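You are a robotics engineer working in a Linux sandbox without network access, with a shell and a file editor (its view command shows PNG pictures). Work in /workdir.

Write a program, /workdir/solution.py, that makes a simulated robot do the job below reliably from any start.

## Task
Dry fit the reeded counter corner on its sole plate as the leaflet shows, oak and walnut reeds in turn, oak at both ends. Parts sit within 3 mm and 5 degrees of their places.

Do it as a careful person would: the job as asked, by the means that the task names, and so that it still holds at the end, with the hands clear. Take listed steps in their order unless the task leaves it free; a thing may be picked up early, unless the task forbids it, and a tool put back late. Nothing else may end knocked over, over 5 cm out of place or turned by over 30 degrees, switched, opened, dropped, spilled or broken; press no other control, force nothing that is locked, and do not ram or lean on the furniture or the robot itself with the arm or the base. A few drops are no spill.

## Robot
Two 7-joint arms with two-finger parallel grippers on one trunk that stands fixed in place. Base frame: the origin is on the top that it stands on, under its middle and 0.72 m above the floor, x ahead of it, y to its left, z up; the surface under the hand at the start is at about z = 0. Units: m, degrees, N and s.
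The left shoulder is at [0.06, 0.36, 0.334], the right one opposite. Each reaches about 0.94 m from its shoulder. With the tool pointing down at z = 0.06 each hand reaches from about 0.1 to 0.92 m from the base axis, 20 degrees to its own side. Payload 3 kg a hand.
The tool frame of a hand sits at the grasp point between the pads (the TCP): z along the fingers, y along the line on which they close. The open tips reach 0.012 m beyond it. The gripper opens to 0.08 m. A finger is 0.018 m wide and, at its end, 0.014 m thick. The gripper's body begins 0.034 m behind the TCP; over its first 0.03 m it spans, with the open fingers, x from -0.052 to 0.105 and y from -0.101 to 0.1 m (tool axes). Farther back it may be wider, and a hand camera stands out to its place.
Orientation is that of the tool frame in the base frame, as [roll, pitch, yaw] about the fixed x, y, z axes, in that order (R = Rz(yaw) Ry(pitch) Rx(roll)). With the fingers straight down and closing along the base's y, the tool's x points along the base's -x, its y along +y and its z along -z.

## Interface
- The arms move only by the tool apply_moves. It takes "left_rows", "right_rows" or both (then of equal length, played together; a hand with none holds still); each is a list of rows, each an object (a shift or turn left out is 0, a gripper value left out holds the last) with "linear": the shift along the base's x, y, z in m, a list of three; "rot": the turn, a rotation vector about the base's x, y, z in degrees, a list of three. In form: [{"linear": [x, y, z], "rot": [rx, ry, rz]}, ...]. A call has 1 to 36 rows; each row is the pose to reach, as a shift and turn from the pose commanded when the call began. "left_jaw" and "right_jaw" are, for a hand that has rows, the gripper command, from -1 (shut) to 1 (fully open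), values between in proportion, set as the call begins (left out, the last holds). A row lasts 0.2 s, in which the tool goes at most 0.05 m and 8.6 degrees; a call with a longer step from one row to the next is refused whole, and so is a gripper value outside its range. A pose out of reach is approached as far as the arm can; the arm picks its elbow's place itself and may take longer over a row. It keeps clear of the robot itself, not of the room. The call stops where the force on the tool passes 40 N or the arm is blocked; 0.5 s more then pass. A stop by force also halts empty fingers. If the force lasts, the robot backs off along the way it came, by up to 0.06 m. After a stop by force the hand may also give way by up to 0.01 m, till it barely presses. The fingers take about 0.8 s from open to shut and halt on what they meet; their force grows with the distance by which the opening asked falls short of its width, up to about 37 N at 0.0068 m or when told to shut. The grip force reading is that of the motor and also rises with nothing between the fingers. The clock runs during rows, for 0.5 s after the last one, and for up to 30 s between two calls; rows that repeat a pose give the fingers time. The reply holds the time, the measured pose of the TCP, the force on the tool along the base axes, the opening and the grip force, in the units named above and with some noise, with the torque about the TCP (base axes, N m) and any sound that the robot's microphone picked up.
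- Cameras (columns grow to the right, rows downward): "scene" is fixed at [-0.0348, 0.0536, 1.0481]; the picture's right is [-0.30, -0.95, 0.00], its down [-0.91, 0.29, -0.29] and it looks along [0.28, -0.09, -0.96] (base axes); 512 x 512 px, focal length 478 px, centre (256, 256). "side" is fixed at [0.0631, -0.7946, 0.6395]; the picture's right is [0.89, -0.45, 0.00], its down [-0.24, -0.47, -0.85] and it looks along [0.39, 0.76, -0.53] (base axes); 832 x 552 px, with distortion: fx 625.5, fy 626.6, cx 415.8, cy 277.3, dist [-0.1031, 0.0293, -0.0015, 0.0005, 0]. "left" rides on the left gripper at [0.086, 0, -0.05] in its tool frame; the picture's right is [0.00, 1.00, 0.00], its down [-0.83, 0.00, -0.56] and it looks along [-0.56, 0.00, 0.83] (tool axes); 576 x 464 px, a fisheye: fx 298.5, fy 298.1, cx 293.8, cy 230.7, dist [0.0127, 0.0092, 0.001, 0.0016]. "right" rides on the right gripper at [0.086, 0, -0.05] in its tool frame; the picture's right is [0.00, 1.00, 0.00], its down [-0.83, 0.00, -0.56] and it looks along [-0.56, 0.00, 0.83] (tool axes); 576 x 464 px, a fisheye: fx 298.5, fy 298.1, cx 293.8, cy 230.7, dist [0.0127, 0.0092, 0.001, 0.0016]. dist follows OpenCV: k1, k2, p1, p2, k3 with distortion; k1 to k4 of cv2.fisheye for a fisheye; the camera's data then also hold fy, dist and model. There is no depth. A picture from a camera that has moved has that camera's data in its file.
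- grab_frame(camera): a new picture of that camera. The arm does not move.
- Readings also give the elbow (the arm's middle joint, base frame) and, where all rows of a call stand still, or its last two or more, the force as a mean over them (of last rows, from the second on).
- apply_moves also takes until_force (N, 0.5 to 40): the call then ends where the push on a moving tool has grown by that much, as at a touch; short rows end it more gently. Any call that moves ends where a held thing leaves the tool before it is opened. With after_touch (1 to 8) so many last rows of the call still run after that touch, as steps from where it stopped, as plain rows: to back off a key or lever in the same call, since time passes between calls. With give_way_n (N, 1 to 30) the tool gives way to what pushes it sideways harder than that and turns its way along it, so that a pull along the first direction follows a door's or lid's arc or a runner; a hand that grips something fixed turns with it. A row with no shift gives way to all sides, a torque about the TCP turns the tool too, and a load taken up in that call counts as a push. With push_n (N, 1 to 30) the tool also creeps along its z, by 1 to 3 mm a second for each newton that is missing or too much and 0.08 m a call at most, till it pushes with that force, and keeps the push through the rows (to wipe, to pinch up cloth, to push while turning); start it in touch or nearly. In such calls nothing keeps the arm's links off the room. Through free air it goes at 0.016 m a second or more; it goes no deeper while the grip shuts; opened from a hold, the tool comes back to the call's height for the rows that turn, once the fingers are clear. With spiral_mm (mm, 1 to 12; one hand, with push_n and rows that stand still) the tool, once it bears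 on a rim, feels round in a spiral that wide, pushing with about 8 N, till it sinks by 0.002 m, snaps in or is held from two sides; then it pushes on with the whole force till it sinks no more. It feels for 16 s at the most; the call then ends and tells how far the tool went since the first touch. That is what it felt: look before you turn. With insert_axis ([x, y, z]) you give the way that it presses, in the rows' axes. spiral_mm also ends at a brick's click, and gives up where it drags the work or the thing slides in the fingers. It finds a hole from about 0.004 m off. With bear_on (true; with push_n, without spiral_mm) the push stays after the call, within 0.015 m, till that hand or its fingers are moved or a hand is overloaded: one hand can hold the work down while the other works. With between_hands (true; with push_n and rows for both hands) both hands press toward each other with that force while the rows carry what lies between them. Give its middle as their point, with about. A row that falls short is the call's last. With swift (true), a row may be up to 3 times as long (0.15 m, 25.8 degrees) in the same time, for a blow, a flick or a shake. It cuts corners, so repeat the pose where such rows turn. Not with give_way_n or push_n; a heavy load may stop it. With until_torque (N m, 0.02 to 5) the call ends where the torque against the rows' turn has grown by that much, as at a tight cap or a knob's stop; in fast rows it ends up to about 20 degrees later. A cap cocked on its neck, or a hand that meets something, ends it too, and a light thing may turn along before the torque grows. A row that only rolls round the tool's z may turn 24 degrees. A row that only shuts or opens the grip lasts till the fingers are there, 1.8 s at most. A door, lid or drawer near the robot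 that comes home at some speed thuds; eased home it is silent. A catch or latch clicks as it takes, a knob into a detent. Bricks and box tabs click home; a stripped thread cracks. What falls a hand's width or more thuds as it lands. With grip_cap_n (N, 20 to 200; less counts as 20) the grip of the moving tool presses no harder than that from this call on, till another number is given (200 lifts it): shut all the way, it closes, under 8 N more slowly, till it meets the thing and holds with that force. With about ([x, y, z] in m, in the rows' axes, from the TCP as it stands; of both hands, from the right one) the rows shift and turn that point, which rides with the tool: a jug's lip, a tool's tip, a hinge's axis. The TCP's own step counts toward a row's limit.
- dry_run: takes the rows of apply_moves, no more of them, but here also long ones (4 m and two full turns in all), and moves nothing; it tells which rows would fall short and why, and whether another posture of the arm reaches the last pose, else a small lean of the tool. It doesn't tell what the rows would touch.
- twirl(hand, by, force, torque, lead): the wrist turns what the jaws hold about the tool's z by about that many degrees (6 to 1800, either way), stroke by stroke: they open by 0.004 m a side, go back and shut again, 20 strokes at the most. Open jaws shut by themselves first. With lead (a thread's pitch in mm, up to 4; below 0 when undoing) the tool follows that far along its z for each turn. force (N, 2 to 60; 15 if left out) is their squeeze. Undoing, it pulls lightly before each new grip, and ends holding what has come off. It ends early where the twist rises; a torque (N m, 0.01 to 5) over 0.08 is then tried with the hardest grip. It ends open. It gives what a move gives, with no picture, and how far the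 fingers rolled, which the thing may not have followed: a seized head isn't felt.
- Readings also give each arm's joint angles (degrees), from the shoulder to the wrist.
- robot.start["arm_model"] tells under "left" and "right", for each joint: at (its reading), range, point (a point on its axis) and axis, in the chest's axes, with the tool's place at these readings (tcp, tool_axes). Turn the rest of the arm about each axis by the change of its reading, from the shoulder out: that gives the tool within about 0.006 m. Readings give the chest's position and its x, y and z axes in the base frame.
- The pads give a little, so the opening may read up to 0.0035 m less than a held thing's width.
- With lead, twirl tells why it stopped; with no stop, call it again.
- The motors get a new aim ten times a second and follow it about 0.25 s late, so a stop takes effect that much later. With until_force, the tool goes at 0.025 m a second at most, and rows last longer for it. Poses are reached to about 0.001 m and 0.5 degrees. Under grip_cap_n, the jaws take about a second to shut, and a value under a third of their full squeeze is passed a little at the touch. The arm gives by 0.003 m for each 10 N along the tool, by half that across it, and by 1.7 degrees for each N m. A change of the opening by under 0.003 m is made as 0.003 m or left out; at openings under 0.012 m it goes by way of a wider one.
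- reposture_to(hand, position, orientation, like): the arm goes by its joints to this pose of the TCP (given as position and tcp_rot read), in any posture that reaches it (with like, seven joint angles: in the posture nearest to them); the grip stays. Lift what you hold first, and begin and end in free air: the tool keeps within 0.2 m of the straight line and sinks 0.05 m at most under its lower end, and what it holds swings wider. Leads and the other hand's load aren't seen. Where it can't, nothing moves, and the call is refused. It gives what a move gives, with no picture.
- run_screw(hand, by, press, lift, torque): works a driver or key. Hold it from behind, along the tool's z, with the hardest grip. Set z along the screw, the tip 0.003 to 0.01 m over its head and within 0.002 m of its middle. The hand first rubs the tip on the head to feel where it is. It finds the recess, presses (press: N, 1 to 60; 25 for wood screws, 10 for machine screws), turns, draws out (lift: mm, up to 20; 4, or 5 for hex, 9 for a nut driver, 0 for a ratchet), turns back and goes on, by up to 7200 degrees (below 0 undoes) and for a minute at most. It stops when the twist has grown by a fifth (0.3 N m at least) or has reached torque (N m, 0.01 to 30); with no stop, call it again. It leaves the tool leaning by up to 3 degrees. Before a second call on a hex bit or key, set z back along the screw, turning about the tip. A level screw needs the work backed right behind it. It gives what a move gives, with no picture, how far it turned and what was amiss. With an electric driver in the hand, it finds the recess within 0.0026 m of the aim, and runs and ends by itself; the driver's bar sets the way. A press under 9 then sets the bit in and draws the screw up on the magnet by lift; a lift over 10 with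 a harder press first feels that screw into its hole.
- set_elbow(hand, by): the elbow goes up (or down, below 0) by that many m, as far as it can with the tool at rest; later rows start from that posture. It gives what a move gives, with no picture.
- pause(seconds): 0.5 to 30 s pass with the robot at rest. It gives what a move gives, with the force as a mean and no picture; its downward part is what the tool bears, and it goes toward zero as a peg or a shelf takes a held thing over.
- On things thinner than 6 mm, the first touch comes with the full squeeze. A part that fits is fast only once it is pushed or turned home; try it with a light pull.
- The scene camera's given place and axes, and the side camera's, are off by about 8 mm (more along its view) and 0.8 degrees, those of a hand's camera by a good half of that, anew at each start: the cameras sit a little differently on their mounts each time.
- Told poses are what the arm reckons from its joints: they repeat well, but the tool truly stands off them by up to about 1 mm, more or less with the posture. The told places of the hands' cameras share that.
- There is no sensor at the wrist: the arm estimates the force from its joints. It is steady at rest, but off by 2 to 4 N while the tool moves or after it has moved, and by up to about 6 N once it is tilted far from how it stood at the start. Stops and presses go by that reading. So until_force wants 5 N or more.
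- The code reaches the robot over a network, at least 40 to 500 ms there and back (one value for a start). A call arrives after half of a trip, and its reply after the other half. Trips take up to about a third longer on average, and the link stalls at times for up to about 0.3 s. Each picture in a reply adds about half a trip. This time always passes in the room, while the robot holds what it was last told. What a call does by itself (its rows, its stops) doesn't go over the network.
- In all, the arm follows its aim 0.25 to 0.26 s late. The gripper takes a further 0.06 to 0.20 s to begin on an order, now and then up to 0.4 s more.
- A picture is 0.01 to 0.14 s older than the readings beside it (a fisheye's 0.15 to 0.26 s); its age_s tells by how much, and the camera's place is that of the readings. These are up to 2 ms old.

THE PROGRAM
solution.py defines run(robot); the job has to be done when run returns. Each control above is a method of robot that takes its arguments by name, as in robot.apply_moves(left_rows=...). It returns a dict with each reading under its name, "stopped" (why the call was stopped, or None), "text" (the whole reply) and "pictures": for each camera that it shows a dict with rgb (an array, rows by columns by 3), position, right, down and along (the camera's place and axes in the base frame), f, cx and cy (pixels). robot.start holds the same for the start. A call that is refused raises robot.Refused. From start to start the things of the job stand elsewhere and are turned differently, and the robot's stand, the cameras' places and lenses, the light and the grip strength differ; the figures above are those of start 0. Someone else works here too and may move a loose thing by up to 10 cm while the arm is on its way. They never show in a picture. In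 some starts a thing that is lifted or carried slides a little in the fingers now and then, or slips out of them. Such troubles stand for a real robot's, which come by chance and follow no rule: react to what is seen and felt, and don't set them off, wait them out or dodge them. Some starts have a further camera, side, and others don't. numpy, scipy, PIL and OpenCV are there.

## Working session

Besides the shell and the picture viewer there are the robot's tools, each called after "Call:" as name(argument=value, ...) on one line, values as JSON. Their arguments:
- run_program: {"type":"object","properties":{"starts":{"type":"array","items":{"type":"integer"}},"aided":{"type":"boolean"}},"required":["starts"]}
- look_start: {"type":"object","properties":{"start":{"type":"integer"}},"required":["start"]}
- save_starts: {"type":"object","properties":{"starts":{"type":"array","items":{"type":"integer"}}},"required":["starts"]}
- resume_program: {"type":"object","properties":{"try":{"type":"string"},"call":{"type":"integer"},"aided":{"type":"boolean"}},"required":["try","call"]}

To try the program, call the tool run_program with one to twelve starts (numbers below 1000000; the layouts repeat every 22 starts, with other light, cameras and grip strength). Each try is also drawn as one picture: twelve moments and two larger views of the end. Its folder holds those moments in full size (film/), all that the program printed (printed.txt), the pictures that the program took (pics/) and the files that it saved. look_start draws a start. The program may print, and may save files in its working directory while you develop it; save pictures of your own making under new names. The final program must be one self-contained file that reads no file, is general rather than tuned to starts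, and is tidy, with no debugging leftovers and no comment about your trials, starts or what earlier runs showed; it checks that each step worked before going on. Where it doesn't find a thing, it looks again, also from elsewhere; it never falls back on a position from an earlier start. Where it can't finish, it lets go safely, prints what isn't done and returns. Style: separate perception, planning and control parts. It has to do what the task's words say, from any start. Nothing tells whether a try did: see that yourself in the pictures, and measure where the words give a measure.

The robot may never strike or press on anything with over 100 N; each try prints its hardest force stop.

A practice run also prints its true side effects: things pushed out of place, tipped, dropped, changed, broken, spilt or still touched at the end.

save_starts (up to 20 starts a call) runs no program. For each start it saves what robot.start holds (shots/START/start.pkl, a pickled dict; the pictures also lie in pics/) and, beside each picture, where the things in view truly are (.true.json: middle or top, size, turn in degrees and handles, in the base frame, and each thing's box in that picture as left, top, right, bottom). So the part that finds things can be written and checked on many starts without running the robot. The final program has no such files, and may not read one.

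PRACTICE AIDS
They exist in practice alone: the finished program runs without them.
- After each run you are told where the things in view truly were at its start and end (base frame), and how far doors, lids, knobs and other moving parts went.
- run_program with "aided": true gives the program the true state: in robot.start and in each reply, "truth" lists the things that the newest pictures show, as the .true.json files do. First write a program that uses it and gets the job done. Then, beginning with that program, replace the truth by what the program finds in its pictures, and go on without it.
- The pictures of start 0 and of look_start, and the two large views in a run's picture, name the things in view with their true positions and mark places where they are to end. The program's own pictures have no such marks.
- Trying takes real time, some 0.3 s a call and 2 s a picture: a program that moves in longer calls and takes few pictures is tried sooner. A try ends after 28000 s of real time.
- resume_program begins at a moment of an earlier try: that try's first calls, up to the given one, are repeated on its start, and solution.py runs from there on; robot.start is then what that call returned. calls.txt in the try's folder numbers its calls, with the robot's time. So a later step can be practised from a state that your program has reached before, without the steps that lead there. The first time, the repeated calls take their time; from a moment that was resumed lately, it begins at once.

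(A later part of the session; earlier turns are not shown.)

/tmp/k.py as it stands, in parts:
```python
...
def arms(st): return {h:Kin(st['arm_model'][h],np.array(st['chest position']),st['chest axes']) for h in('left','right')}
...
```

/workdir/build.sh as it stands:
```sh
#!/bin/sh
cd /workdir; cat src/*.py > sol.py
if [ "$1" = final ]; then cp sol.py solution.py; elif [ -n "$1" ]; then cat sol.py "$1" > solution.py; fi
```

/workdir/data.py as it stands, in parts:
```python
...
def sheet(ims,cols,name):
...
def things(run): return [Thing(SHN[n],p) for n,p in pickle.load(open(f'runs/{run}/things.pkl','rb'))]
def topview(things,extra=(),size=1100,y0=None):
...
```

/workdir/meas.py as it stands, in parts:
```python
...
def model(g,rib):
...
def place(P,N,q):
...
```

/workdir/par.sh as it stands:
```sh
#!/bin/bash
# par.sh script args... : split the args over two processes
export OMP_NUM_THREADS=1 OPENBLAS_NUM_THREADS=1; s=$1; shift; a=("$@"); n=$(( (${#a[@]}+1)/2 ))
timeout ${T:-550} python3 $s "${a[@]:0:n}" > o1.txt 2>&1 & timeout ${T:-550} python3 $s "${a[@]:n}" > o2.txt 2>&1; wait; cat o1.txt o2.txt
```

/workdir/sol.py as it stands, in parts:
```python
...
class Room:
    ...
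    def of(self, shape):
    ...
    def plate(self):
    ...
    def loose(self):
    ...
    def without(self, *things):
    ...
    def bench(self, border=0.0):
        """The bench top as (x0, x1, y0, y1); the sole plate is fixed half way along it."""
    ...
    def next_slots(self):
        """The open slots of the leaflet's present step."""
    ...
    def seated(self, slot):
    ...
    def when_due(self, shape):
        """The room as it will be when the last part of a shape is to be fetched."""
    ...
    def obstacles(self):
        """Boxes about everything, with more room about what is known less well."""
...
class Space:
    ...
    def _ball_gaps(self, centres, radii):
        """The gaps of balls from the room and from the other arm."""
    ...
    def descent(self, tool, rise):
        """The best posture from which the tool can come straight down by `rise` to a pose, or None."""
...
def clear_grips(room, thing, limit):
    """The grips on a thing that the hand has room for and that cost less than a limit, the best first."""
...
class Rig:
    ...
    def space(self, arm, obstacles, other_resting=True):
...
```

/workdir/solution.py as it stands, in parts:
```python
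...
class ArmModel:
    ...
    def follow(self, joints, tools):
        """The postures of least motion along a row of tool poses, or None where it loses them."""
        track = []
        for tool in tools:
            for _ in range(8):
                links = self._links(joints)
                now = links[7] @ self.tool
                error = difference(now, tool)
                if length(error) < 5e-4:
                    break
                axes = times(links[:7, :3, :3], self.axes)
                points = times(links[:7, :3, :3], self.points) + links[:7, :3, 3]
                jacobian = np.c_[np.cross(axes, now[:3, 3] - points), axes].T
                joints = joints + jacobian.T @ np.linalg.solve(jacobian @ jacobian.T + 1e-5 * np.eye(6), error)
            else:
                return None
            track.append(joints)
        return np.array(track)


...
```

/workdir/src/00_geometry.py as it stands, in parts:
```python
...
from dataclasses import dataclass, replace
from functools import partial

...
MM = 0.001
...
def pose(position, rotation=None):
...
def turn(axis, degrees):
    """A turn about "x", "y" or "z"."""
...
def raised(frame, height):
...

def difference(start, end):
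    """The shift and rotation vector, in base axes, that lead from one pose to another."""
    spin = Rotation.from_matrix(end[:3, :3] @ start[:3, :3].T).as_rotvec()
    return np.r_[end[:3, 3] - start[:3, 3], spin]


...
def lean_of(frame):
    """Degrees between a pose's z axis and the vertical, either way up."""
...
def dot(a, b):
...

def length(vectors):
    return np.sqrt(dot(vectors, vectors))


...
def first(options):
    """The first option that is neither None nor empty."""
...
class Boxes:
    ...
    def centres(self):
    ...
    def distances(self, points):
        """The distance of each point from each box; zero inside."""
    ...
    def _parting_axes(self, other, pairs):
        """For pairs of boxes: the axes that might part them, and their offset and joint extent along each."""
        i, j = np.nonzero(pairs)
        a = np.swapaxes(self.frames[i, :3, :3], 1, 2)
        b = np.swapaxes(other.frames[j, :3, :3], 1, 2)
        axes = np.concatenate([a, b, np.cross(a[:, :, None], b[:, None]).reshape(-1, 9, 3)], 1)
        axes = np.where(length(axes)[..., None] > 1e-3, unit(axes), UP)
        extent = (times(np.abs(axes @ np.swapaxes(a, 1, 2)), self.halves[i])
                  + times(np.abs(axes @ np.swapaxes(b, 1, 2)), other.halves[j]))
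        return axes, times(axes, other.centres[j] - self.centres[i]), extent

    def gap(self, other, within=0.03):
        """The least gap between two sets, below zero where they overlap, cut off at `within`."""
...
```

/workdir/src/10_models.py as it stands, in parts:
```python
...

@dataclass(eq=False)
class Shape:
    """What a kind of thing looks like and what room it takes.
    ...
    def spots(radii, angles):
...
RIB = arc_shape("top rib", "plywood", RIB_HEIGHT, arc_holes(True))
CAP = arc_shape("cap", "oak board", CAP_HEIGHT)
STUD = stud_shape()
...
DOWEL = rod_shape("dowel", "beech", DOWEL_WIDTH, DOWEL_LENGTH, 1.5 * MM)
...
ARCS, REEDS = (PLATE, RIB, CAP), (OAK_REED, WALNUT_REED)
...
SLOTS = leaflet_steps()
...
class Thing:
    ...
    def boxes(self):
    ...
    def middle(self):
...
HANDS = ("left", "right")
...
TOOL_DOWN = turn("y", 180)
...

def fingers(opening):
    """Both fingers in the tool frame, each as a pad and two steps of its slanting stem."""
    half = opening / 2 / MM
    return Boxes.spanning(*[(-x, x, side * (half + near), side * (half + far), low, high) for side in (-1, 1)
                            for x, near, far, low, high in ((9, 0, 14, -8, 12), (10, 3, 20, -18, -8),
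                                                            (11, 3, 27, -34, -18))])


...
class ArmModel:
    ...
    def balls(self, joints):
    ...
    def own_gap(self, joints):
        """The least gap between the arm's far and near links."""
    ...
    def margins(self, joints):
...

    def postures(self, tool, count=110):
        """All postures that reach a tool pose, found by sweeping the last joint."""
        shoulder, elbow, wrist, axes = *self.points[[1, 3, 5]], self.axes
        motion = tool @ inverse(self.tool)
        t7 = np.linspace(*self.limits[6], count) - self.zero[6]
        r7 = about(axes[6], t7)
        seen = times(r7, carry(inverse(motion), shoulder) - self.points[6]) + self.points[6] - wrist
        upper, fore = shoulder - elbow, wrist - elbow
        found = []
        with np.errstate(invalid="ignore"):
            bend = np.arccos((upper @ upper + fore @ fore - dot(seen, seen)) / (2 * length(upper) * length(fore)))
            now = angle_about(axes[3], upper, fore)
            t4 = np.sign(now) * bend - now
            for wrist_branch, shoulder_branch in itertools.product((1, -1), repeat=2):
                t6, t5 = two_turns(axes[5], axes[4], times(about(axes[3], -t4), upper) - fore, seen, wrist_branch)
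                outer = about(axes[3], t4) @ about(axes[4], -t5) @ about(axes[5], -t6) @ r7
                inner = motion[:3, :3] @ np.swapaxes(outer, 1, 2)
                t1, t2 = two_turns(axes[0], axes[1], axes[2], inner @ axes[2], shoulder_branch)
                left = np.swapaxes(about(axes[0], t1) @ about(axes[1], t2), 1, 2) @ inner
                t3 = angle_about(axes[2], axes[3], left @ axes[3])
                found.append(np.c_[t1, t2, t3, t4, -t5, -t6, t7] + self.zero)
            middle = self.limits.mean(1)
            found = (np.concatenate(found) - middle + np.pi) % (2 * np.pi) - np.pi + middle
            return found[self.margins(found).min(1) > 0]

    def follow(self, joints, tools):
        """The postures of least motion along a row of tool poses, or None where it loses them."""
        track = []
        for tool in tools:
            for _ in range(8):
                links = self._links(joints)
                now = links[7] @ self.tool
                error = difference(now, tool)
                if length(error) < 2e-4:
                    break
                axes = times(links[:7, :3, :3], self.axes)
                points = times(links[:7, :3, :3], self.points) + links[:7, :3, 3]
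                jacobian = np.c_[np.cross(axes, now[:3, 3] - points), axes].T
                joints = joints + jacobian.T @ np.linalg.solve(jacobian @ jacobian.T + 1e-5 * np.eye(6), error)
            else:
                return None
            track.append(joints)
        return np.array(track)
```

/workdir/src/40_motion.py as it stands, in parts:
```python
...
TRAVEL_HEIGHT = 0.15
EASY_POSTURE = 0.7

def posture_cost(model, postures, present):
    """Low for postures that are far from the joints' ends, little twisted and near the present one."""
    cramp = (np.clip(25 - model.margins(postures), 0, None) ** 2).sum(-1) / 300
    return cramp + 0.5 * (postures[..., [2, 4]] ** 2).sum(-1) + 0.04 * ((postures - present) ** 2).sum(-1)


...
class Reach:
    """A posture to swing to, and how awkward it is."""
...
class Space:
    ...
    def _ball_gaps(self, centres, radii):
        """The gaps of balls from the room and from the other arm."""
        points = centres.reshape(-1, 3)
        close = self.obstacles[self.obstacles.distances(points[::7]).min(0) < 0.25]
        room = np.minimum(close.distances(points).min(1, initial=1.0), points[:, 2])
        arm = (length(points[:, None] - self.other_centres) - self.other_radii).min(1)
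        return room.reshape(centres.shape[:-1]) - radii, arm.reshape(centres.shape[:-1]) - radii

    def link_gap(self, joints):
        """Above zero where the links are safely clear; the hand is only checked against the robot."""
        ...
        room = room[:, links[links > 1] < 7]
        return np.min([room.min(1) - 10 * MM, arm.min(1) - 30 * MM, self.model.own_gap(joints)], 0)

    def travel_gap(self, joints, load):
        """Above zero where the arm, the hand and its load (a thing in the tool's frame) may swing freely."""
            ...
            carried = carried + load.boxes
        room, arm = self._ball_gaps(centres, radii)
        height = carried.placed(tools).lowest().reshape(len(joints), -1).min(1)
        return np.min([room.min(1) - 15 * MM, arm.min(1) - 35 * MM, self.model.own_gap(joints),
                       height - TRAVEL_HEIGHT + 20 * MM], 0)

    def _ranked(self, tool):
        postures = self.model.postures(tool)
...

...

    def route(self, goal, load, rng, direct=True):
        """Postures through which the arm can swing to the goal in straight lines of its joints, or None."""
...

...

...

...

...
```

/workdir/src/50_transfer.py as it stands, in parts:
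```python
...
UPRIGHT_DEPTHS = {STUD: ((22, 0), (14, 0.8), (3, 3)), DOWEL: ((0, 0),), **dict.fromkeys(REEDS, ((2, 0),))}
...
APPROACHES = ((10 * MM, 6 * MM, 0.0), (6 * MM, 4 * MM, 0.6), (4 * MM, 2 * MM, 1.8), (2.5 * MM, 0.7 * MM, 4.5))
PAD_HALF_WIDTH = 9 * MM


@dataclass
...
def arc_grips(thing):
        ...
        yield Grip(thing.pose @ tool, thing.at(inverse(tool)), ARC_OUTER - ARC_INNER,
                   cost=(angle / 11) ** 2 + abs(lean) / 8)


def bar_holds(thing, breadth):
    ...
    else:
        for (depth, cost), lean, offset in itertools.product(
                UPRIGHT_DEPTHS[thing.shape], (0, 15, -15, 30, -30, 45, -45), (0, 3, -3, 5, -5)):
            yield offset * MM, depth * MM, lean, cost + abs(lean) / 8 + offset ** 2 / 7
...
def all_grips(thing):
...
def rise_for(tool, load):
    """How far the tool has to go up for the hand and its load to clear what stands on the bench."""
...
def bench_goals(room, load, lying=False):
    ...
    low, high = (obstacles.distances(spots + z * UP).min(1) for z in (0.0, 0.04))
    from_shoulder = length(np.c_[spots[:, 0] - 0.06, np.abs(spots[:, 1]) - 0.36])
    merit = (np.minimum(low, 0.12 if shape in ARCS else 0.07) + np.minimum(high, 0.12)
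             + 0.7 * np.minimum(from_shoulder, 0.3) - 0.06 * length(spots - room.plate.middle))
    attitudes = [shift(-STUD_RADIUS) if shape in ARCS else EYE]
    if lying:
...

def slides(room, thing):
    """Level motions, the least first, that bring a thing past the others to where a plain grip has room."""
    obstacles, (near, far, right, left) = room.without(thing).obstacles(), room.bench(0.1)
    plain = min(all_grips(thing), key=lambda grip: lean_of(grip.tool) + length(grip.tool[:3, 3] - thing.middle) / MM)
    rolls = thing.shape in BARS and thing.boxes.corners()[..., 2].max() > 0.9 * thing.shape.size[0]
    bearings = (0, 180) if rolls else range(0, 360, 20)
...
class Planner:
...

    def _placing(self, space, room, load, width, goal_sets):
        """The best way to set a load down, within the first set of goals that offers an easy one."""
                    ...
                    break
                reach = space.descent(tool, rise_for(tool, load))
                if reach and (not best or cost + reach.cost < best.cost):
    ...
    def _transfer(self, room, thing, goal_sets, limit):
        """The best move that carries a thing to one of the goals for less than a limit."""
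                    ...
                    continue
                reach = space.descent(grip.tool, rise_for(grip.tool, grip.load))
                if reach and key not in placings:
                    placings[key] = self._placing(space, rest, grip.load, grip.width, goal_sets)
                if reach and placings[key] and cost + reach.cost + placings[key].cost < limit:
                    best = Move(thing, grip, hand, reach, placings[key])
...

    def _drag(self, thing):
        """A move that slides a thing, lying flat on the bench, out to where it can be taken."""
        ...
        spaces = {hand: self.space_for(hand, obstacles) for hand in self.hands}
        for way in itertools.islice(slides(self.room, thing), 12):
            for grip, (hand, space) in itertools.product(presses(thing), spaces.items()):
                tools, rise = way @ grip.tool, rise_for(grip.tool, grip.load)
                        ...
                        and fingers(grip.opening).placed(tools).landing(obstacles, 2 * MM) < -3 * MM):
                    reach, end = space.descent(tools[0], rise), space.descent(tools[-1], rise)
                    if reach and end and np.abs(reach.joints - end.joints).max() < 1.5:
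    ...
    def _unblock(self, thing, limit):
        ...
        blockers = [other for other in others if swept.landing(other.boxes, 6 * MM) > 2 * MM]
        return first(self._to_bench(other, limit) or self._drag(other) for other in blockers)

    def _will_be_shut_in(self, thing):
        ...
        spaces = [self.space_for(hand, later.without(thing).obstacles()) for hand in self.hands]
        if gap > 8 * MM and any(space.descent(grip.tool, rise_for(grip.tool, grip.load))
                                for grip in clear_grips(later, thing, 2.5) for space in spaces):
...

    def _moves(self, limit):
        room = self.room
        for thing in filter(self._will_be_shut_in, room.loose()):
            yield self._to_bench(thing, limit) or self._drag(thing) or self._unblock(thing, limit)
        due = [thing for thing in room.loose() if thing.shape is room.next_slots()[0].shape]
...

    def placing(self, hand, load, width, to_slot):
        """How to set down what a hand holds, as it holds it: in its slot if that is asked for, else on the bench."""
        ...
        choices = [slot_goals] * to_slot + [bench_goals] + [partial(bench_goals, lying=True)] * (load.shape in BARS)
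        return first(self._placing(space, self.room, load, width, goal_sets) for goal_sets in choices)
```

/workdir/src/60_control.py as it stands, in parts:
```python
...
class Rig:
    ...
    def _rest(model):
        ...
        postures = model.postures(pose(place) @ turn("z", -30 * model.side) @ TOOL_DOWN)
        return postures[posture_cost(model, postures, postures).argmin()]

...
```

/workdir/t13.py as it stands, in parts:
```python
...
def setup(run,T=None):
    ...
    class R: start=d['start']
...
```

```bash
cd /workdir; pkill -f t13.py; cat > t15.py <<'EOF'
from t13 import *
room,rig,P=setup('007_start1')
sheet([topview(room.things,size=800),topview(things('008_start7'),size=800)],2,'a.png')
room.things=[t for t in room.things if t.shape not in (STUD,RIB)]+[room.seated(s) for s in SLOTS[:5]]
sp=rig.space(rig.arms['left'],room.obstacles())
for s in sorted(SLOTS[5:14],key=lambda s:s.place[1,3]):
    p=room.seated(s).middle; line='%s d=%.3f '%(p.round(3),length(p[:2]-(.06,.36)))
    for lean in (0,10,20):
        best=[]; t0=time.time()
        for a in range(0,360,30):
          for l in {lean,-lean}:
            tool=pose(p*(1,1,0)+(0,0,.126))@turn('z',a)@turn('y',l)@TOOL_DOWN
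            r=sp.descent(tool,.13)
            if r: best.append((r.cost,a,l,np.degrees(r.joints).round()))
        line+='| lean%d n=%d %s '%(lean,len(best),'%.1f a%d l%d %s'%min(best,key=lambda b:b[0]) if best else '')
    print(line)
print(np.degrees(sp.model.limits).T)
EOF
OMP_NUM_THREADS=1 python3 t15.py
```

```text
[0.245 0.313 0.059] d=0.190 | lean0 n=0  | lean10 n=0  | lean20 n=0  
[0.228 0.288 0.059] d=0.182 | lean0 n=0  | lean10 n=0  | lean20 n=0  
[0.215 0.261 0.059] d=0.184 | lean0 n=0  | lean10 n=0  | lean20 n=0  
[0.208 0.231 0.059] d=0.196 | lean0 n=0  | lean10 n=0  | lean20 n=0  
[0.205 0.201 0.059] d=0.215 | lean0 n=0  | lean10 n=0  | lean20 n=4 2.6 a330 l20 [-11. -71.  53. 164.  40.  99. -28.] 
[0.208 0.171 0.059] d=0.239 | lean0 n=0  | lean10 n=0  | lean20 n=8 1.4 a300 l20 [ 22. -45.  32. 163.  17.  78. -24.] 
[0.215 0.142 0.059] d=0.267 | lean0 n=0  | lean10 n=8 1.9 a300 l10 [ 12. -55.  45. 164.  33.  75. -34.] | lean20 n=12 0.5 a300 l20 [ 50. -33.   6. 160.   1.  73.  -6.] 
[0.228 0.115 0.059] d=0.297 | lean0 n=12 2.2 a270 l0 [ 12. -56.  46. 165.  41.  66. -66.] | lean10 n=15 0.8 a300 l10 [ 52. -34.   4. 161.   2.  63.  -6.] | lean20 n=15 0.0 a300 l20 [ 44. -27.  13. 155.   4.  72.  -8.] 
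[0.245 0.09  0.059] d=0.327 | lean0 n=12 0.9 a240 l0 [ 49. -35.   8. 164.   6.  51. -69.] | lean10 n=24 0.2 a300 l10 [ 49. -28.   7. 157.   3.  61.  -6.] | lean20 n=18 0.0 a120 l-20 [  64.  -21.   -8.  150.   -4.   71. -181.] 
[[-164.  -99. -164.    6. -164.  -33. -209.]
 [ 164.   99.  164.  174.  164.  179.  119.]]
```

View /workdir/v/a.png

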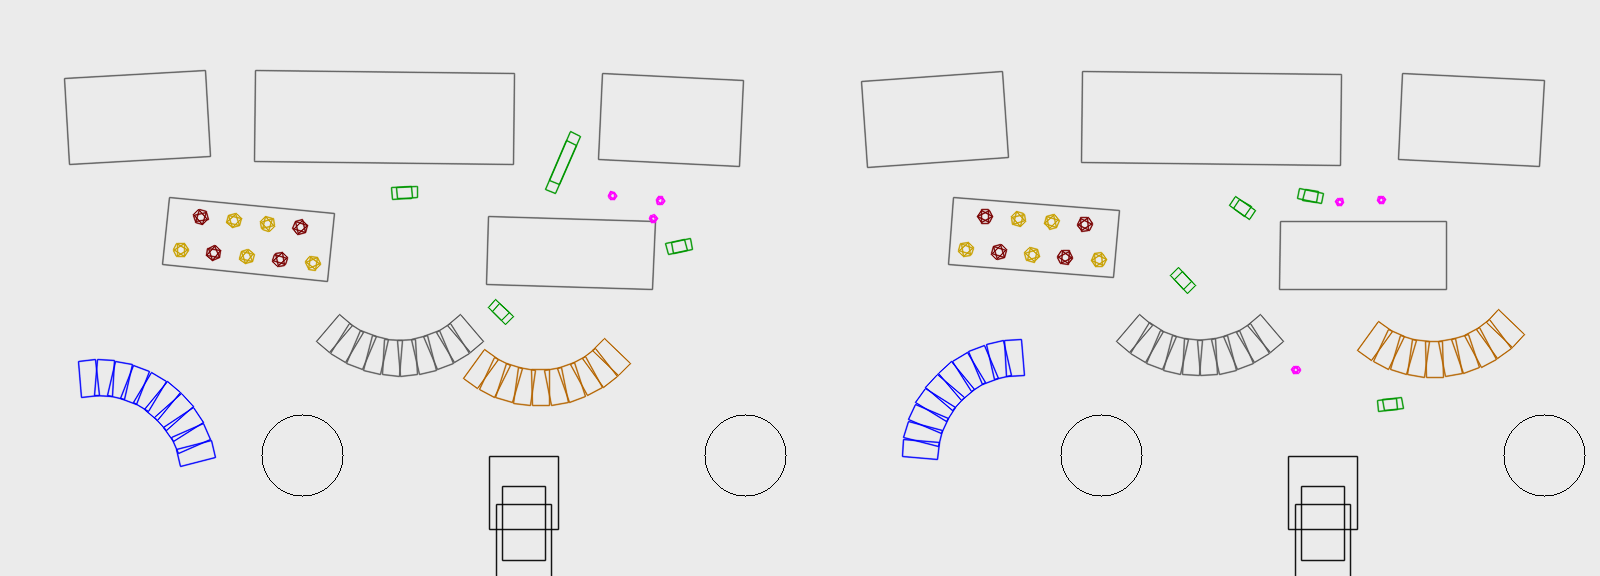

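```bash
cd /workdir; python3 - <<'EOF'
p='src/40_motion.py'; s=open(p).read()
old=s[s.index("def posture_cost"):s.index("@dataclass\nclass Reach")]
new='''def posture_cost(model, postures):
    """Low for postures that are far from the joints' ends and little twisted."""
    cramp = (np.clip(25 - model.margins(postures), 0, None) ** 2).sum(-1) / 250
    return cramp + 0.5 * (postures[..., [2, 4]] ** 2).sum(-1)


def easy_postures(model, tool, limit):
    """The postures for a tool pose that cost less than a limit, the easiest first."""
    postures = model.postures(tool)
    costs = posture_cost(model, postures)
    order = np.argsort(costs)
    postures = postures[order[costs[order] < limit + EASY_POSTURE]]
    postures = postures[model.margins(postures).min(1) > 3]
    return postures[model.own_gap(postures) > 0]


@lru_cache(maxsize=20000)
def rising_tracks(model, tool, rise, limit):
    """A few unlike ways for an arm to take its tool straight up from a pose (given as a flat tuple)."""
    tool, tried, tracks = np.reshape(tool, (4, 4)), [], []
    for joints in easy_postures(model, tool, limit):
        if len(tried) < 5 and all(np.abs(joints - other).max() > 0.3 for other in tried):
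            tried.append(joints)
            track = model.follow(joints, [raised(tool, h) for h in np.linspace(0, rise, 3)])
            if track is not None and model.margins(track).min() > 3 and model.own_gap(track).min() > 0:
                tracks.append(track)
    return tracks


'''
s=s.replace(old,new)
old=s[s.index("    def _ranked(self, tool):"):s.index("    def route(self")]
new='''    def _reach(self, track):
        """The reach for the last posture of a track; none if the robot has found no way there before."""
        if any(np.abs(track[-1] - barred).max() < 0.2 for barred in self.barred):
            return None
        cost = posture_cost(self.model, track).max() + 0.03 * dot(track[-1] - self.present, track[-1] - self.present)
        return Reach(track[-1], max(0.0, cost - EASY_POSTURE))

    def stand(self, tool, load=None):
        """The best posture for a tool pose in free air, or None."""
        postures = easy_postures(self.model, tool, 2.5)[::2]
        clear = postures[self.travel_gap(postures, load) > 0] if len(postures) else []
        return first(self._reach(joints[None]) for joints in clear)

    def descent(self, tool, rise, limit):
        """The best posture from which the tool can come straight down by `rise` to a pose, or None."""
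        tracks = rising_tracks(self.model, tuple(tool.round(5).flat), round(rise, 3), 2.5 if limit < 7 else 7.0)
        return first(self._reach(track) for track in tracks if self.link_gap(track).min() > 0)

'''
s=s.replace(old,new)
s=s.replace("close = self.obstacles[self.obstacles.distances(points[::7]).min(0) < 0.25]","close = self.obstacles[self.obstacles.distances(points[::3]).min(0) < 0.2]")
open(p,'w').write(s)
p='src/00_geometry.py'; s=open(p).read()
s=s.replace("from functools import partial","from functools import lru_cache, partial")
s=s.replace('''def difference(start, end):
    """The shift and rotation vector, in base axes, that lead from one pose to another."""
    spin = Rotation.from_matrix(end[:3, :3] @ start[:3, :3].T).as_rotvec()
''','''def difference(start, end):
    """The shift and rotation vector, in base axes, that lead from one pose to another."""
    spin = cv2.Rodrigues(end[:3, :3] @ start[:3, :3].T)[0][:, 0]
''')
s=s.replace('''def length(vectors):''','''def cross(a, b):
    after, last = [1, 2, 0], [2, 0, 1]
    return a[..., after] * b[..., last] - a[..., last] * b[..., after]


def length(vectors):''')
s=s.replace("np.cross(a[:, :, None], b[:, None])","cross(a[:, :, None], b[:, None])")
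open(p,'w').write(s)
p='src/10_models.py'; s=open(p).read()
s=s.replace("np.cross(","cross(").replace("def postures(self, tool, count=110)","def postures(self, tool, count=80)")
s=s.replace("def fingers(opening):","@lru_cache(maxsize=256)\ndef fingers(opening):")
s=s.replace("if length(error) < 2e-4:","if length(error) < 5e-4:")
open(p,'w').write(s)
p='src/20_perception.py'; s=open(p).read()
s=s.replace("np.cross(","cross(")
open(p,'w').write(s)
p='src/60_control.py'; s=open(p).read()
s=s.replace("posture_cost(model, postures, postures)","posture_cost(model, postures)")
open(p,'w').write(s)
p='src/50_transfer.py'; s=open(p).read()
s=s.replace('''        for (depth, cost), lean, offset in itertools.product(
                UPRIGHT_DEPTHS[thing.shape], (0, 15, -15, 30, -30, 45, -45), (0, 3, -3, 5, -5)):''','''        offsets = (0, 3, -3, 5, -5) if thing.shape is DOWEL else (0,)
        for (depth, cost), lean, offset in itertools.product(UPRIGHT_DEPTHS[thing.shape], range(-45, 46, 15), offsets):''')
s=s.replace("def _placing(self, space, room, load, width, goal_sets):","def _placing(self, space, room, load, width, goal_sets, limit):")
s=s.replace("reach = space.descent(tool, rise_for(tool, load))","reach = space.descent(tool, rise_for(tool, load), limit)")
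s=s.replace("reach = space.descent(grip.tool, rise_for(grip.tool, grip.load))","reach = space.descent(grip.tool, rise_for(grip.tool, grip.load), limit)")
s=s.replace("grip.load, grip.width, goal_sets)\n","grip.load, grip.width, goal_sets, limit)\n")
s=s.replace("space.descent(tools[0], rise), space.descent(tools[-1], rise)","space.descent(tools[0], rise, limit), space.descent(tools[-1], rise, limit)")
s=s.replace("def _drag(self, thing):","def _drag(self, thing, limit):").replace("self._drag(other)","self._drag(other, limit)").replace("self._drag(thing)","self._drag(thing, limit)")
s=s.replace("any(space.descent(grip.tool, rise_for(grip.tool, grip.load))","any(space.descent(grip.tool, rise_for(grip.tool, grip.load), 3.0)")
s=s.replace("first(self._placing(space, self.room, load, width, goal_sets) for goal_sets in choices)","first(self._placing(space, self.room, load, width, goal_sets, limit)\n                     for limit in (5.0, 20.0) for goal_sets in choices)")
old=s[s.index("    def _moves(self, limit):"):s.index("    def placing(self")]
new='''    def _remedy(self, thing, limit, detours):
        """A move that makes a thing easier to take; each detour in a row tries another kind first."""
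        remedies = [self._to_bench, self._drag, self._unblock]
        return first(remedy(thing, limit) for remedy in (remedies[::-1] if detours % 3 == 2 else remedies))

    def _moves(self, limit, detours):
        room = self.room
        for thing in filter(self._will_be_shut_in, room.loose()):
            yield self._remedy(thing, limit, 0)
        due = [thing for thing in room.loose() if thing.shape is room.next_slots()[0].shape]
        due.sort(key=lambda thing: thing.boxes.gap(room.plate.boxes, 0.6) - thing.lying)
        for thing in due:
            yield self._transfer(room, thing, slot_goals, limit)
        for thing in due:
            yield self._remedy(thing, limit, detours)

    def next_move(self, busy, detours):
        """The next move, or None. `busy` is the hand at work; after detours, more awkward moves will do."""
        self.hands = sorted(HANDS, key=lambda hand: hand != busy)
        return first(self._moves(4.5 + detours, detours)) or first(self._moves(15.0, detours))

'''
s=s.replace(old,new)
s=s.replace('''    from_shoulder = length(np.c_[spots[:, 0] - 0.06, np.abs(spots[:, 1]) - 0.36])
    merit = (np.minimum(low, 0.12 if shape in ARCS else 0.07) + np.minimum(high, 0.12)
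             + 0.7 * np.minimum(from_shoulder, 0.3) - 0.06 * length(spots - room.plate.middle))
''','''    ranges = length(spots[:, None, :2] - SHOULDERS)
    merit = (np.minimum(low, 0.12 if shape in ARCS else 0.07) + np.minimum(high, 0.12)
             - 0.7 * np.abs(ranges - ranges.clip(0.3, 0.8)).sum(1) - 0.06 * length(spots - room.plate.middle))
''')
s=s.replace("PAD_HALF_WIDTH = 9 * MM\n","PAD_HALF_WIDTH = 9 * MM\nSHOULDERS = np.array([[0.06, 0.36], [0.06, -0.36]])\n")
open(p,'w').write(s)
EOF
./build.sh; T=500 ./par.sh t13.py 007_start0 007_start19 007_start1 008_start11 008_start12 008_start18
```

```text
007_start0: PARK dowe:l 0.0/0.0/0.0[0.5  0.03 0.01] | 9s
007_start19: stud:l 1.9/0.0/0.0 lean14 | PARK stud:l 4.1/0.0/0.0[0.2  0.01 0.02] | stud:r 2.0/0.0/0.0 | DRAG stud:r 0.0/0.0/0.0 lean14[ 0.43 -0.06  0.01] | stud:r 1.7/0.0/0.3 lean14 | DRAG stud:r 0.0/1.4/0.0 lean14[ 0.44 -0.62  0.01] | stud:r 4.0/0.0/0.8 lean45 | top :r 0.2/0.0/2.2 | DRAG cap:r 0.0/0.7/0.0 lean29[ 0.2  -0.51  0.01] | DRAG cap:r 0.0/1.4/0.0 lean29 6s[ 0.17 -0.52  0.01] | DRAG cap:r 0.0/2.1/0.0 lean29 6s[ 0.15 -0.54  0.01] | DRAG cap:r 0.0/1.3/0.0 lean29 6s[ 0.15 -0.51  0.01] | DRAG cap:r 0.0/3.4/0.0 lean29 8s[ 0.14 -0.54  0.01] | cap:r 7.1/2.4/0.0 lean29 | 52s
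007_start1: stud:r 1.5/0.0/0.0 | PARK stud:l 4.3/0.0/0.0 lean29 4s[0.4  0.18 0.05] | stud:r 1.5/0.0/1.8 | DRAG top :l 0.0/1.3/0.0 lean14 7s[0.17 0.59 0.01] | top :l 4.0/0.0/0.9 lean29 | oak :l 0.0/0.8/1.4 | oak :l 1.9/0.0/1.6 lean15 | PARK oak :l 0.0/0.0/0.0 5s[0.4  0.18 0.05] | oak :r 1.9/0.0/0.3 lean14 | PARK oak :l 0.0/0.0/0.0[0.4  0.18 0.05] | oak :r 1.9/0.0/0.3 lean14 | waln:r 1.9/0.0/0.3 lean14 | waln:r 1.9/0.0/0.3 lean14 | waln:l 1.9/0.0/0.8 lean15 | PARK waln:l 0.0/0.0/0.0[0.4  0.18 0.05] | dowe:r 8.1/0.0/0.0 11s | cap:r 0.8/0.5/0.0 | 57s
008_start11: DRAG top :r 0.0/0.0/0.0[0.22 0.19 0.01] | PARK dowe:l 0.0/0.0/0.0[ 0.2  -0.11  0.01] | PARK top :r 0.0/0.0/0.0[0.3  0.31 0.01] | stud:r 1.7/0.2/0.0 lean15 | oak :l 0.0/0.0/1.5 | dowe:r 0.0/0.0/0.0 15s | PARK cap:l 0.0/0.0/0.0 10s[ 0.28 -0.21  0.01] | PARK cap:l 0.0/0.0/0.0 20s[ 0.28 -0.21  0.01] | PARK cap:l 0.0/0.0/0.0 7s[ 0.28 -0.21  0.01] | dowe:r 5.6/1.3/0.2 lean45 30s | 93s
008_start12: PARK top :r 3.7/0.0/0.0 lean14[0.24 0.26 0.01] | DRAG cap:l 0.0/0.0/0.0 lean14[ 0.13 -0.11  0.01] | PARK dowe:l 0.0/0.0/0.0[ 0.44 -0.08  0.01] | DRAG cap:l 0.0/0.0/0.0 8s[ 0.12 -0.14  0.01] | stud:l 1.3/0.0/0.0 lean30 | stud:r 1.3/0.0/1.0 lean29 | dowe:l 1.9/1.5/0.1 lean15 18s | STUCK dowel92s
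008_start18: DRAG cap:l 0.0/0.1/0.0 lean14[ 0.25 -0.31  0.01] | PARK dowe:l 0.6/0.0/0.0[0.4  0.08 0.01] | stud:l 3.8/0.0/0.0 | 10s
```

```bash
cd /workdir; cat > t15.py <<'EOF'
from t13 import *
def why(run,shape,near,due=True,n=60):
    room,rig,P=setup(run); th=min(room.of(shape),key=lambda t:length(t.middle[:2]-near)); R=room.when_due(shape) if due else room
    print(run,shape.name,th.middle); G=list(clear_grips(R,th,9)); print(' clear',len(G),sorted({round(g.cost,1) for g in G}))
    for h in HANDS:
        sp=rig.space(rig.arms[h],R.without(th).obstacles()); m=sp.model; rows=[]
        for g in G:
            for tr in rising_tracks(m,tuple(g.tool.round(5).flat),round(rise_for(g.tool,g.load),3),7.0):
                L=m.ball_links; ro,ar=sp._ball_gaps(m.balls(tr)[:,L>1],m.ball_radii[L>1]); ro=ro[:,L[L>1]<7]
                rows.append((round(g.cost,1),round(posture_cost(m,tr).max(),1),int(ro.min()*1e3),int(L[L>1][ro.min(0).argmin()]),int(ar.min()*1e3),int(L[L>1][ar.min(0).argmin()])))
        rows=[tuple(map(float,r)) for r in rows]
        for c in sorted({r[0] for r in rows})[:7]:
            rr=[r for r in rows if r[0]==c]; print('  ',h,len(rr),'cheapest',min(rr,key=lambda r:r[1]),'clearest',max(rr,key=lambda r:min(r[2],r[4])))
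if __name__=='__main__':
    why('008_start11',DOWEL,(.135,-.21)); why('008_start12',DOWEL,(.18,-.378)); why('007_start19',CAP,(0,0)); why('008_start12',RIB,(0,0)); why('007_start1',RIB,(0,0))
EOF
OMP_NUM_THREADS=1 python3 t15.py
```

```text
008_start11 dowel [ 0.198 -0.309  0.014]
 clear 600 [0.0, 1.3, 1.9, 3.2, 3.6, 3.8, 5.0, 5.4, 5.6, 6.9, 7.3]
   left 119 cheapest (0.0, 0.0, 38.0, 3.0, -26.0, 7.0) clearest (0.0, 2.6, 103.0, 6.0, -17.0, 6.0)
   left 238 cheapest (1.3, 0.0, 22.0, 3.0, -24.0, 7.0) clearest (1.3, 2.6, 103.0, 6.0, -14.0, 6.0)
   left 238 cheapest (1.9, 0.0, 79.0, 3.0, -14.0, 5.0) clearest (1.9, 0.5, 93.0, 6.0, 20.0, 6.0)
   left 476 cheapest (3.2, 0.0, 82.0, 3.0, -12.0, 7.0) clearest (3.2, 0.5, 93.0, 6.0, 22.0, 6.0)
   left 238 cheapest (3.6, 0.0, 24.0, 3.0, -22.0, 7.0) clearest (3.6, 0.1, 79.0, 3.0, -12.0, 6.0)
   left 192 cheapest (3.8, 0.0, 14.0, 3.0, -75.0, 5.0) clearest (3.8, 0.4, 57.0, 5.0, 15.0, 7.0)
   left 382 cheapest (5.0, 0.0, 20.0, 3.0, -73.0, 5.0) clearest (5.0, 0.4, 55.0, 5.0, 17.0, 7.0)
008_start12 dowel [ 0.182 -0.381  0.014]
 clear 655 [0.0, 1.3, 1.9, 3.2, 3.6, 3.8, 5.0, 5.4, 5.5, 5.6, 6.9, 7.3, 7.5, 8.7]
   left 119 cheapest (0.0, 0.0, 10.0, 3.0, -70.0, 5.0) clearest (0.0, 3.6, 119.0, 6.0, -43.0, 5.0)
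   left 238 cheapest (1.3, 0.0, 12.0, 3.0, -71.0, 5.0) clearest (1.3, 3.6, 118.0, 6.0, -41.0, 5.0)
   left 199 cheapest (1.9, 0.0, -18.0, 3.0, -68.0, 5.0) clearest (1.9, 0.5, 107.0, 5.0, -10.0, 5.0)
   left 408 cheapest (3.2, 0.0, -16.0, 3.0, -68.0, 5.0) clearest (3.2, 0.6, 105.0, 5.0, -8.0, 5.0)
   left 238 cheapest (3.6, 0.0, 14.0, 3.0, -72.0, 5.0) clearest (3.6, 3.6, 118.0, 6.0, -39.0, 5.0)
   left 137 cheapest (3.8, 0.0, 7.0, 3.0, -59.0, 7.0) clearest (3.8, 0.7, 86.0, 5.0, 16.0, 7.0)
   left 279 cheapest (5.0, 0.0, 7.0, 3.0, -60.0, 7.0) clearest (5.0, 0.7, 85.0, 5.0, 19.0, 7.0)
   right 1 cheapest (5.6, 3.7, -62.0, 3.0, 168.0, 3.0) clearest (5.6, 3.7, -62.0, 3.0, 168.0, 3.0)
007_start19 cap [ 0.208 -0.538  0.011]
 clear 92 [0.0, 0.2, 0.8, 1.9, 2.1, 2.7, 3.3, 3.7, 3.8, 4.0, 4.6, 5.2, 5.6, 7.0, 7.1, 7.4, 8.9]
   right 2 cheapest (4.0, 2.1, 90.0, 6.0, 411.0, 3.0) clearest (4.0, 2.1, 90.0, 6.0, 411.0, 3.0)
   right 5 cheapest (4.6, 1.6, 90.0, 6.0, 346.0, 3.0) clearest (4.6, 1.6, 90.0, 6.0, 346.0, 3.0)
   right 1 cheapest (5.2, 2.6, 103.0, 6.0, 443.0, 2.0) clearest (5.2, 2.6, 103.0, 6.0, 443.0, 2.0)
   right 5 cheapest (5.6, 1.2, 87.0, 6.0, 359.0, 3.0) clearest (5.6, 1.2, 87.0, 6.0, 359.0, 3.0)
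   right 8 cheapest (7.0, 1.7, 101.0, 6.0, 385.0, 3.0) clearest (7.0, 5.1, 103.0, 6.0, 424.0, 2.0)
   right 6 cheapest (7.1, 0.8, 80.0, 6.0, 393.0, 3.0) clearest (7.1, 6.8, 90.0, 6.0, 430.0, 2.0)
   right 6 cheapest (8.9, 0.5, 74.0, 6.0, 404.0, 3.0) clearest (8.9, 5.3, 90.0, 6.0, 430.0, 2.0)
008_start12 top rib [0.226 0.337 0.009]
 clear 92 [0.0, 0.2, 0.8, 1.9, 2.1, 2.7, 3.3, 3.7, 3.8, 4.0, 4.6, 5.2, 5.6, 7.0, 7.1, 7.4, 8.9]
   left 1 cheapest (8.9, 3.2, 54.0, 4.0, 219.0, 4.0) clearest (8.9, 3.2, 54.0, 4.0, 219.0, 4.0)
   right 10 cheapest (0.0, 0.0, 35.0, 3.0, -31.0, 5.0) clearest (0.0, 0.4, 102.0, 3.0, -15.0, 7.0)
   right 20 cheapest (0.2, 0.0, 27.0, 3.0, -43.0, 5.0) clearest (0.2, 0.6, 106.0, 6.0, -3.0, 6.0)
   right 19 cheapest (0.8, 0.0, 21.0, 3.0, -54.0, 5.0) clearest (0.8, 0.8, 106.0, 6.0, 2.0, 6.0)
   right 38 cheapest (1.9, 0.0, 41.0, 3.0, -57.0, 5.0) clearest (1.9, 1.3, 98.0, 5.0, 10.0, 6.0)
   right 39 cheapest (2.1, 0.0, 28.0, 3.0, -74.0, 5.0) clearest (2.1, 0.7, 67.0, 5.0, 12.0, 7.0)
   right 38 cheapest (2.7, 0.0, 16.0, 3.0, -73.0, 5.0) clearest (2.7, 1.0, 54.0, 5.0, 26.0, 7.0)
   right 20 cheapest (3.3, 0.0, 36.0, 3.0, -62.0, 5.0) clearest (3.3, 1.6, 88.0, 5.0, 20.0, 6.0)
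007_start1 top rib [0.143 0.607 0.009]
 clear 92 [0.0, 0.2, 0.8, 1.9, 2.1, 2.7, 3.3, 3.7, 3.8, 4.0, 4.6, 5.2, 5.6, 7.0, 7.1, 7.4, 8.9]
   left 3 cheapest (1.9, 2.6, 103.0, 6.0, 392.0, 2.0) clearest (1.9, 2.6, 103.0, 6.0, 392.0, 2.0)
   left 15 cheapest (2.1, 1.7, 103.0, 6.0, 355.0, 2.0) clearest (2.1, 5.5, 103.0, 6.0, 405.0, 2.0)
   left 15 cheapest (2.7, 1.3, 103.0, 6.0, 370.0, 2.0) clearest (2.7, 6.3, 103.0, 6.0, 416.0, 2.0)
   left 4 cheapest (3.3, 2.3, 105.0, 6.0, 381.0, 2.0) clearest (3.3, 2.5, 106.0, 6.0, 351.0, 2.0)
   left 12 cheapest (3.7, 0.9, 103.0, 6.0, 379.0, 2.0) clearest (3.7, 0.9, 103.0, 6.0, 379.0, 2.0)
   left 5 cheapest (3.8, 0.7, 90.0, 6.0, 384.0, 2.0) clearest (3.8, 0.7, 90.0, 6.0, 384.0, 2.0)
   left 10 cheapest (4.0, 0.4, 90.0, 6.0, 393.0, 2.0) clearest (4.0, 1.0, 90.0, 6.0, 375.0, 2.0)
```

```bash
cd /workdir; python3 - <<'EOF'
p='src/40_motion.py'; s=open(p).read()
s=s.replace("arm.min(1) - 30 * MM, self.model.own_gap(joints)], 0)","arm.min(1) - 12 * MM], 0)")
s=s.replace('''        room, arm = self._ball_gaps(centres, radii)
        height''','''        room, arm = self._ball_gaps(centres, radii)
        column = length(centres[:, np.sum(links > 1):, :2] - self.model.shoulder[:2]) - radii[np.sum(links > 1):]
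        height''')
s=s.replace('''        return np.min([room.min(1) - 15 * MM, arm.min(1) - 35 * MM, self.model.own_gap(joints),
                       height - TRAVEL_HEIGHT + 20 * MM], 0)''','''        return np.min([room.min(1) - 15 * MM, arm.min(1) - 30 * MM, self.model.own_gap(joints),
                       column.min(1, initial=1.0) - 85 * MM, height - TRAVEL_HEIGHT + 20 * MM], 0)''')
open(p,'w').write(s)
p='src/50_transfer.py'; s=open(p).read()
s=s.replace('''cost=(angle / 11) ** 2 + abs(lean) / 8)''','''cost=(angle / 11) ** 2 + abs(lean) / 8 + 2.0 * (tool[2, 0] < -0.1))''')
s=s.replace('''def slides(room, thing):
    """Level motions, the least first, that bring a thing past the others to where a plain grip has room."""
    obstacles, (near, far, right, left) = room.without(thing).obstacles(), room.bench(0.1)
    plain = min(all_grips(thing), key=lambda grip: lean_of(grip.tool) + length(grip.tool[:3, 3] - thing.middle) / MM)
''','''def plain_grip(thing):
    """The most upright grip at a thing's middle."""
    return min(all_grips(thing), key=lambda grip: lean_of(grip.tool) + length(grip.tool[:3, 3] - thing.middle) / MM)


def slides(room, thing, plain):
    """Level ways, the shortest first, that bring a thing past the others to where its plain grip has room."""
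    obstacles, (near, far, right, left) = room.without(thing).obstacles(), room.bench(0.1)
''')
s=s.replace('''        for way in itertools.islice(slides(self.room, thing), 12):
''','''        plain = plain_grip(thing)
        ways = (way for way in slides(self.room, thing, plain) if any(
            space.descent(way[-1] @ plain.tool @ turn("z", spin), 0.15, 3.0) for space in spaces.values() for spin in (0, 180)))
        for way in itertools.islice(ways, 12):
''')
open(p,'w').write(s)
EOF
./build.sh; T=500 ./par.sh t13.py 007_start19 007_start1 008_start5 008_start7 008_start8 008_start11 008_start12 008_start18 008_start14 008_start20
```

```text
007_start19: PARK stud:l 1.7/0.0/1.2 lean14 6s[ 0.4  -0.11  0.05] | DRAG stud:r 0.0/1.4/0.0 lean14 10s[ 0.44 -0.62  0.01] | stud:r 4.0/0.0/0.8 lean45 | PARK waln:r 0.0/0.0/0.0 16s[0.2  0.01 0.05] | stud:l 6.8/0.0/1.9 9s | top :r 0.2/0.0/2.2 | DRAG cap:r 0.0/0.7/0.0 lean29 7s[ 0.23 -0.65  0.01] | cap:r 2.1/0.3/0.4 lean14 | 61s
007_start1: stud:r 1.5/0.0/0.0 | PARK stud:l 4.3/0.0/0.0 lean29[0.4  0.18 0.05] | stud:r 1.9/0.0/0.0 lean14 | DRAG top :l 0.0/1.3/0.0 lean14 8s[0.21 0.64 0.01] | top :l 4.0/0.0/0.9 lean29 | oak :l 0.0/0.8/1.4 | oak :l 1.9/0.0/1.6 lean15 | PARK oak :l 0.0/0.0/0.0 5s[0.4  0.18 0.05] | PARK oak :l 0.0/0.0/0.0[0.4  0.18 0.05] | waln:r 1.9/0.0/0.3 lean14 | waln:r 1.9/0.0/0.3 lean14 | waln:l 1.9/0.0/0.8 lean15 | PARK waln:l 0.0/0.0/0.0[0.4  0.18 0.05] | dowe:r 8.1/0.0/0.0 12s | cap:r 0.8/0.5/0.0 | 55s
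008_start5: stud:l 1.7/0.0/0.0 lean15 | dowe:r 0.0/0.6/0.7 | cap:l 1.9/0.2/0.0 | 8s
008_start7: stud:r 1.9/1.4/0.0 lean14 | stud:r 1.5/0.0/1.8 | DRAG top :l 0.0/1.9/0.0 lean14 5s[0.2  0.63 0.01] | top :l 4.0/0.2/0.9 lean29 | oak :l 0.0/0.5/1.4 | oak :l 1.9/0.0/1.6 lean15 | PARK oak :l 0.0/0.0/0.0 5s[0.4  0.2  0.05] | PARK oak :l 0.0/0.0/0.0[0.4  0.2  0.05] | waln:r 1.9/0.0/0.3 lean14 4s | waln:r 1.9/0.0/0.3 lean14 | waln:l 0.0/0.0/2.7 | PARK waln:l 0.0/0.0/0.0[0.4  0.2  0.05] | dowe:r 2.5/0.4/0.1 lean14 | PARK cap:l 0.0/0.0/0.0[ 0.2  -0.06  0.01] | 40s
008_start8: stud:l 1.7/0.3/0.0 lean14 | top :r 3.3/0.0/0.0 | dowe:l 2.3/0.0/0.8 lean14 | dowe:l 3.8/0.4/0.1 lean14 | 13s
008_start11: DRAG top :r 0.0/0.0/0.0[0.22 0.19 0.01] | PARK dowe:r 0.0/0.3/0.0[0.32 0.39 0.01] | PARK top :r 0.0/0.0/0.0[0.26 0.29 0.01] | stud:r 1.7/0.2/0.0 lean15 | oak :l 0.0/0.0/1.5 | dowe:l 1.9/0.0/0.1 lean15 5s | 15s
008_start12: DRAG cap:l 0.0/0.0/0.0 lean14[ 0.13 -0.11  0.01] | PARK dowe:l 0.0/0.0/0.0[ 0.44 -0.08  0.01] | DRAG cap:l 0.0/0.0/0.0 5s[ 0.12 -0.14  0.01] | stud:l 1.3/0.0/0.0 lean30 | stud:r 1.3/0.0/1.0 lean29 | top :r 3.3/0.0/0.6 | dowe:l 3.8/0.3/0.2 lean30 12s | dowe:l 1.9/0.0/0.1 lean15 4s | 33s
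008_start18: DRAG cap:l 0.0/0.0/0.0 lean14[ 0.25 -0.31  0.01] | PARK dowe:l 0.6/0.0/0.0[0.4  0.08 0.01] | stud:l 3.8/0.0/0.0 | 11s
008_start14: PARK dowe:l 1.9/0.3/0.0 lean15 7s[ 0.4  -0.15  0.01] | DRAG stud:r 0.0/0.0/0.0[ 0.46 -0.22  0.01] | PARK stud:r 2.0/0.0/0.0 6s[ 0.2  -0.03  0.05] | top :r 0.8/0.0/1.4 | dowe:l 1.9/0.0/0.1 lean14 | DRAG cap:r 0.0/2.3/0.0 lean29 8s[ 0.26 -0.62  0.01] | cap:r 2.1/0.0/0.5 lean14 | 32s
008_start20: PARK waln:l 3.7/0.0/0.4 lean14 19s[0.2  0.09 0.05] | PARK oak :l 3.8/1.4/0.0 lean29[ 0.2  -0.01  0.05] | PARK waln:r 4.3/0.9/0.0 lean29 12s[0.38 0.29 0.05] | PARK dowe:l 1.9/0.0/0.5 lean14 23s[ 0.26 -0.41  0.01] | PARK dowe:l 0.0/0.0/0.0 16s[ 0.36 -0.15  0.01] | PARK dowe:l 0.0/0.0/0.0 18s[ 0.36 -0.15  0.01] | PARK dowe:l 0.0/0.0/0.0 14s[ 0.36 -0.15  0.01] | PARK dowe:l 0.0/0.0/0.0 14s[ 0.36 -0.15  0.01] | STUCK stud132s
```

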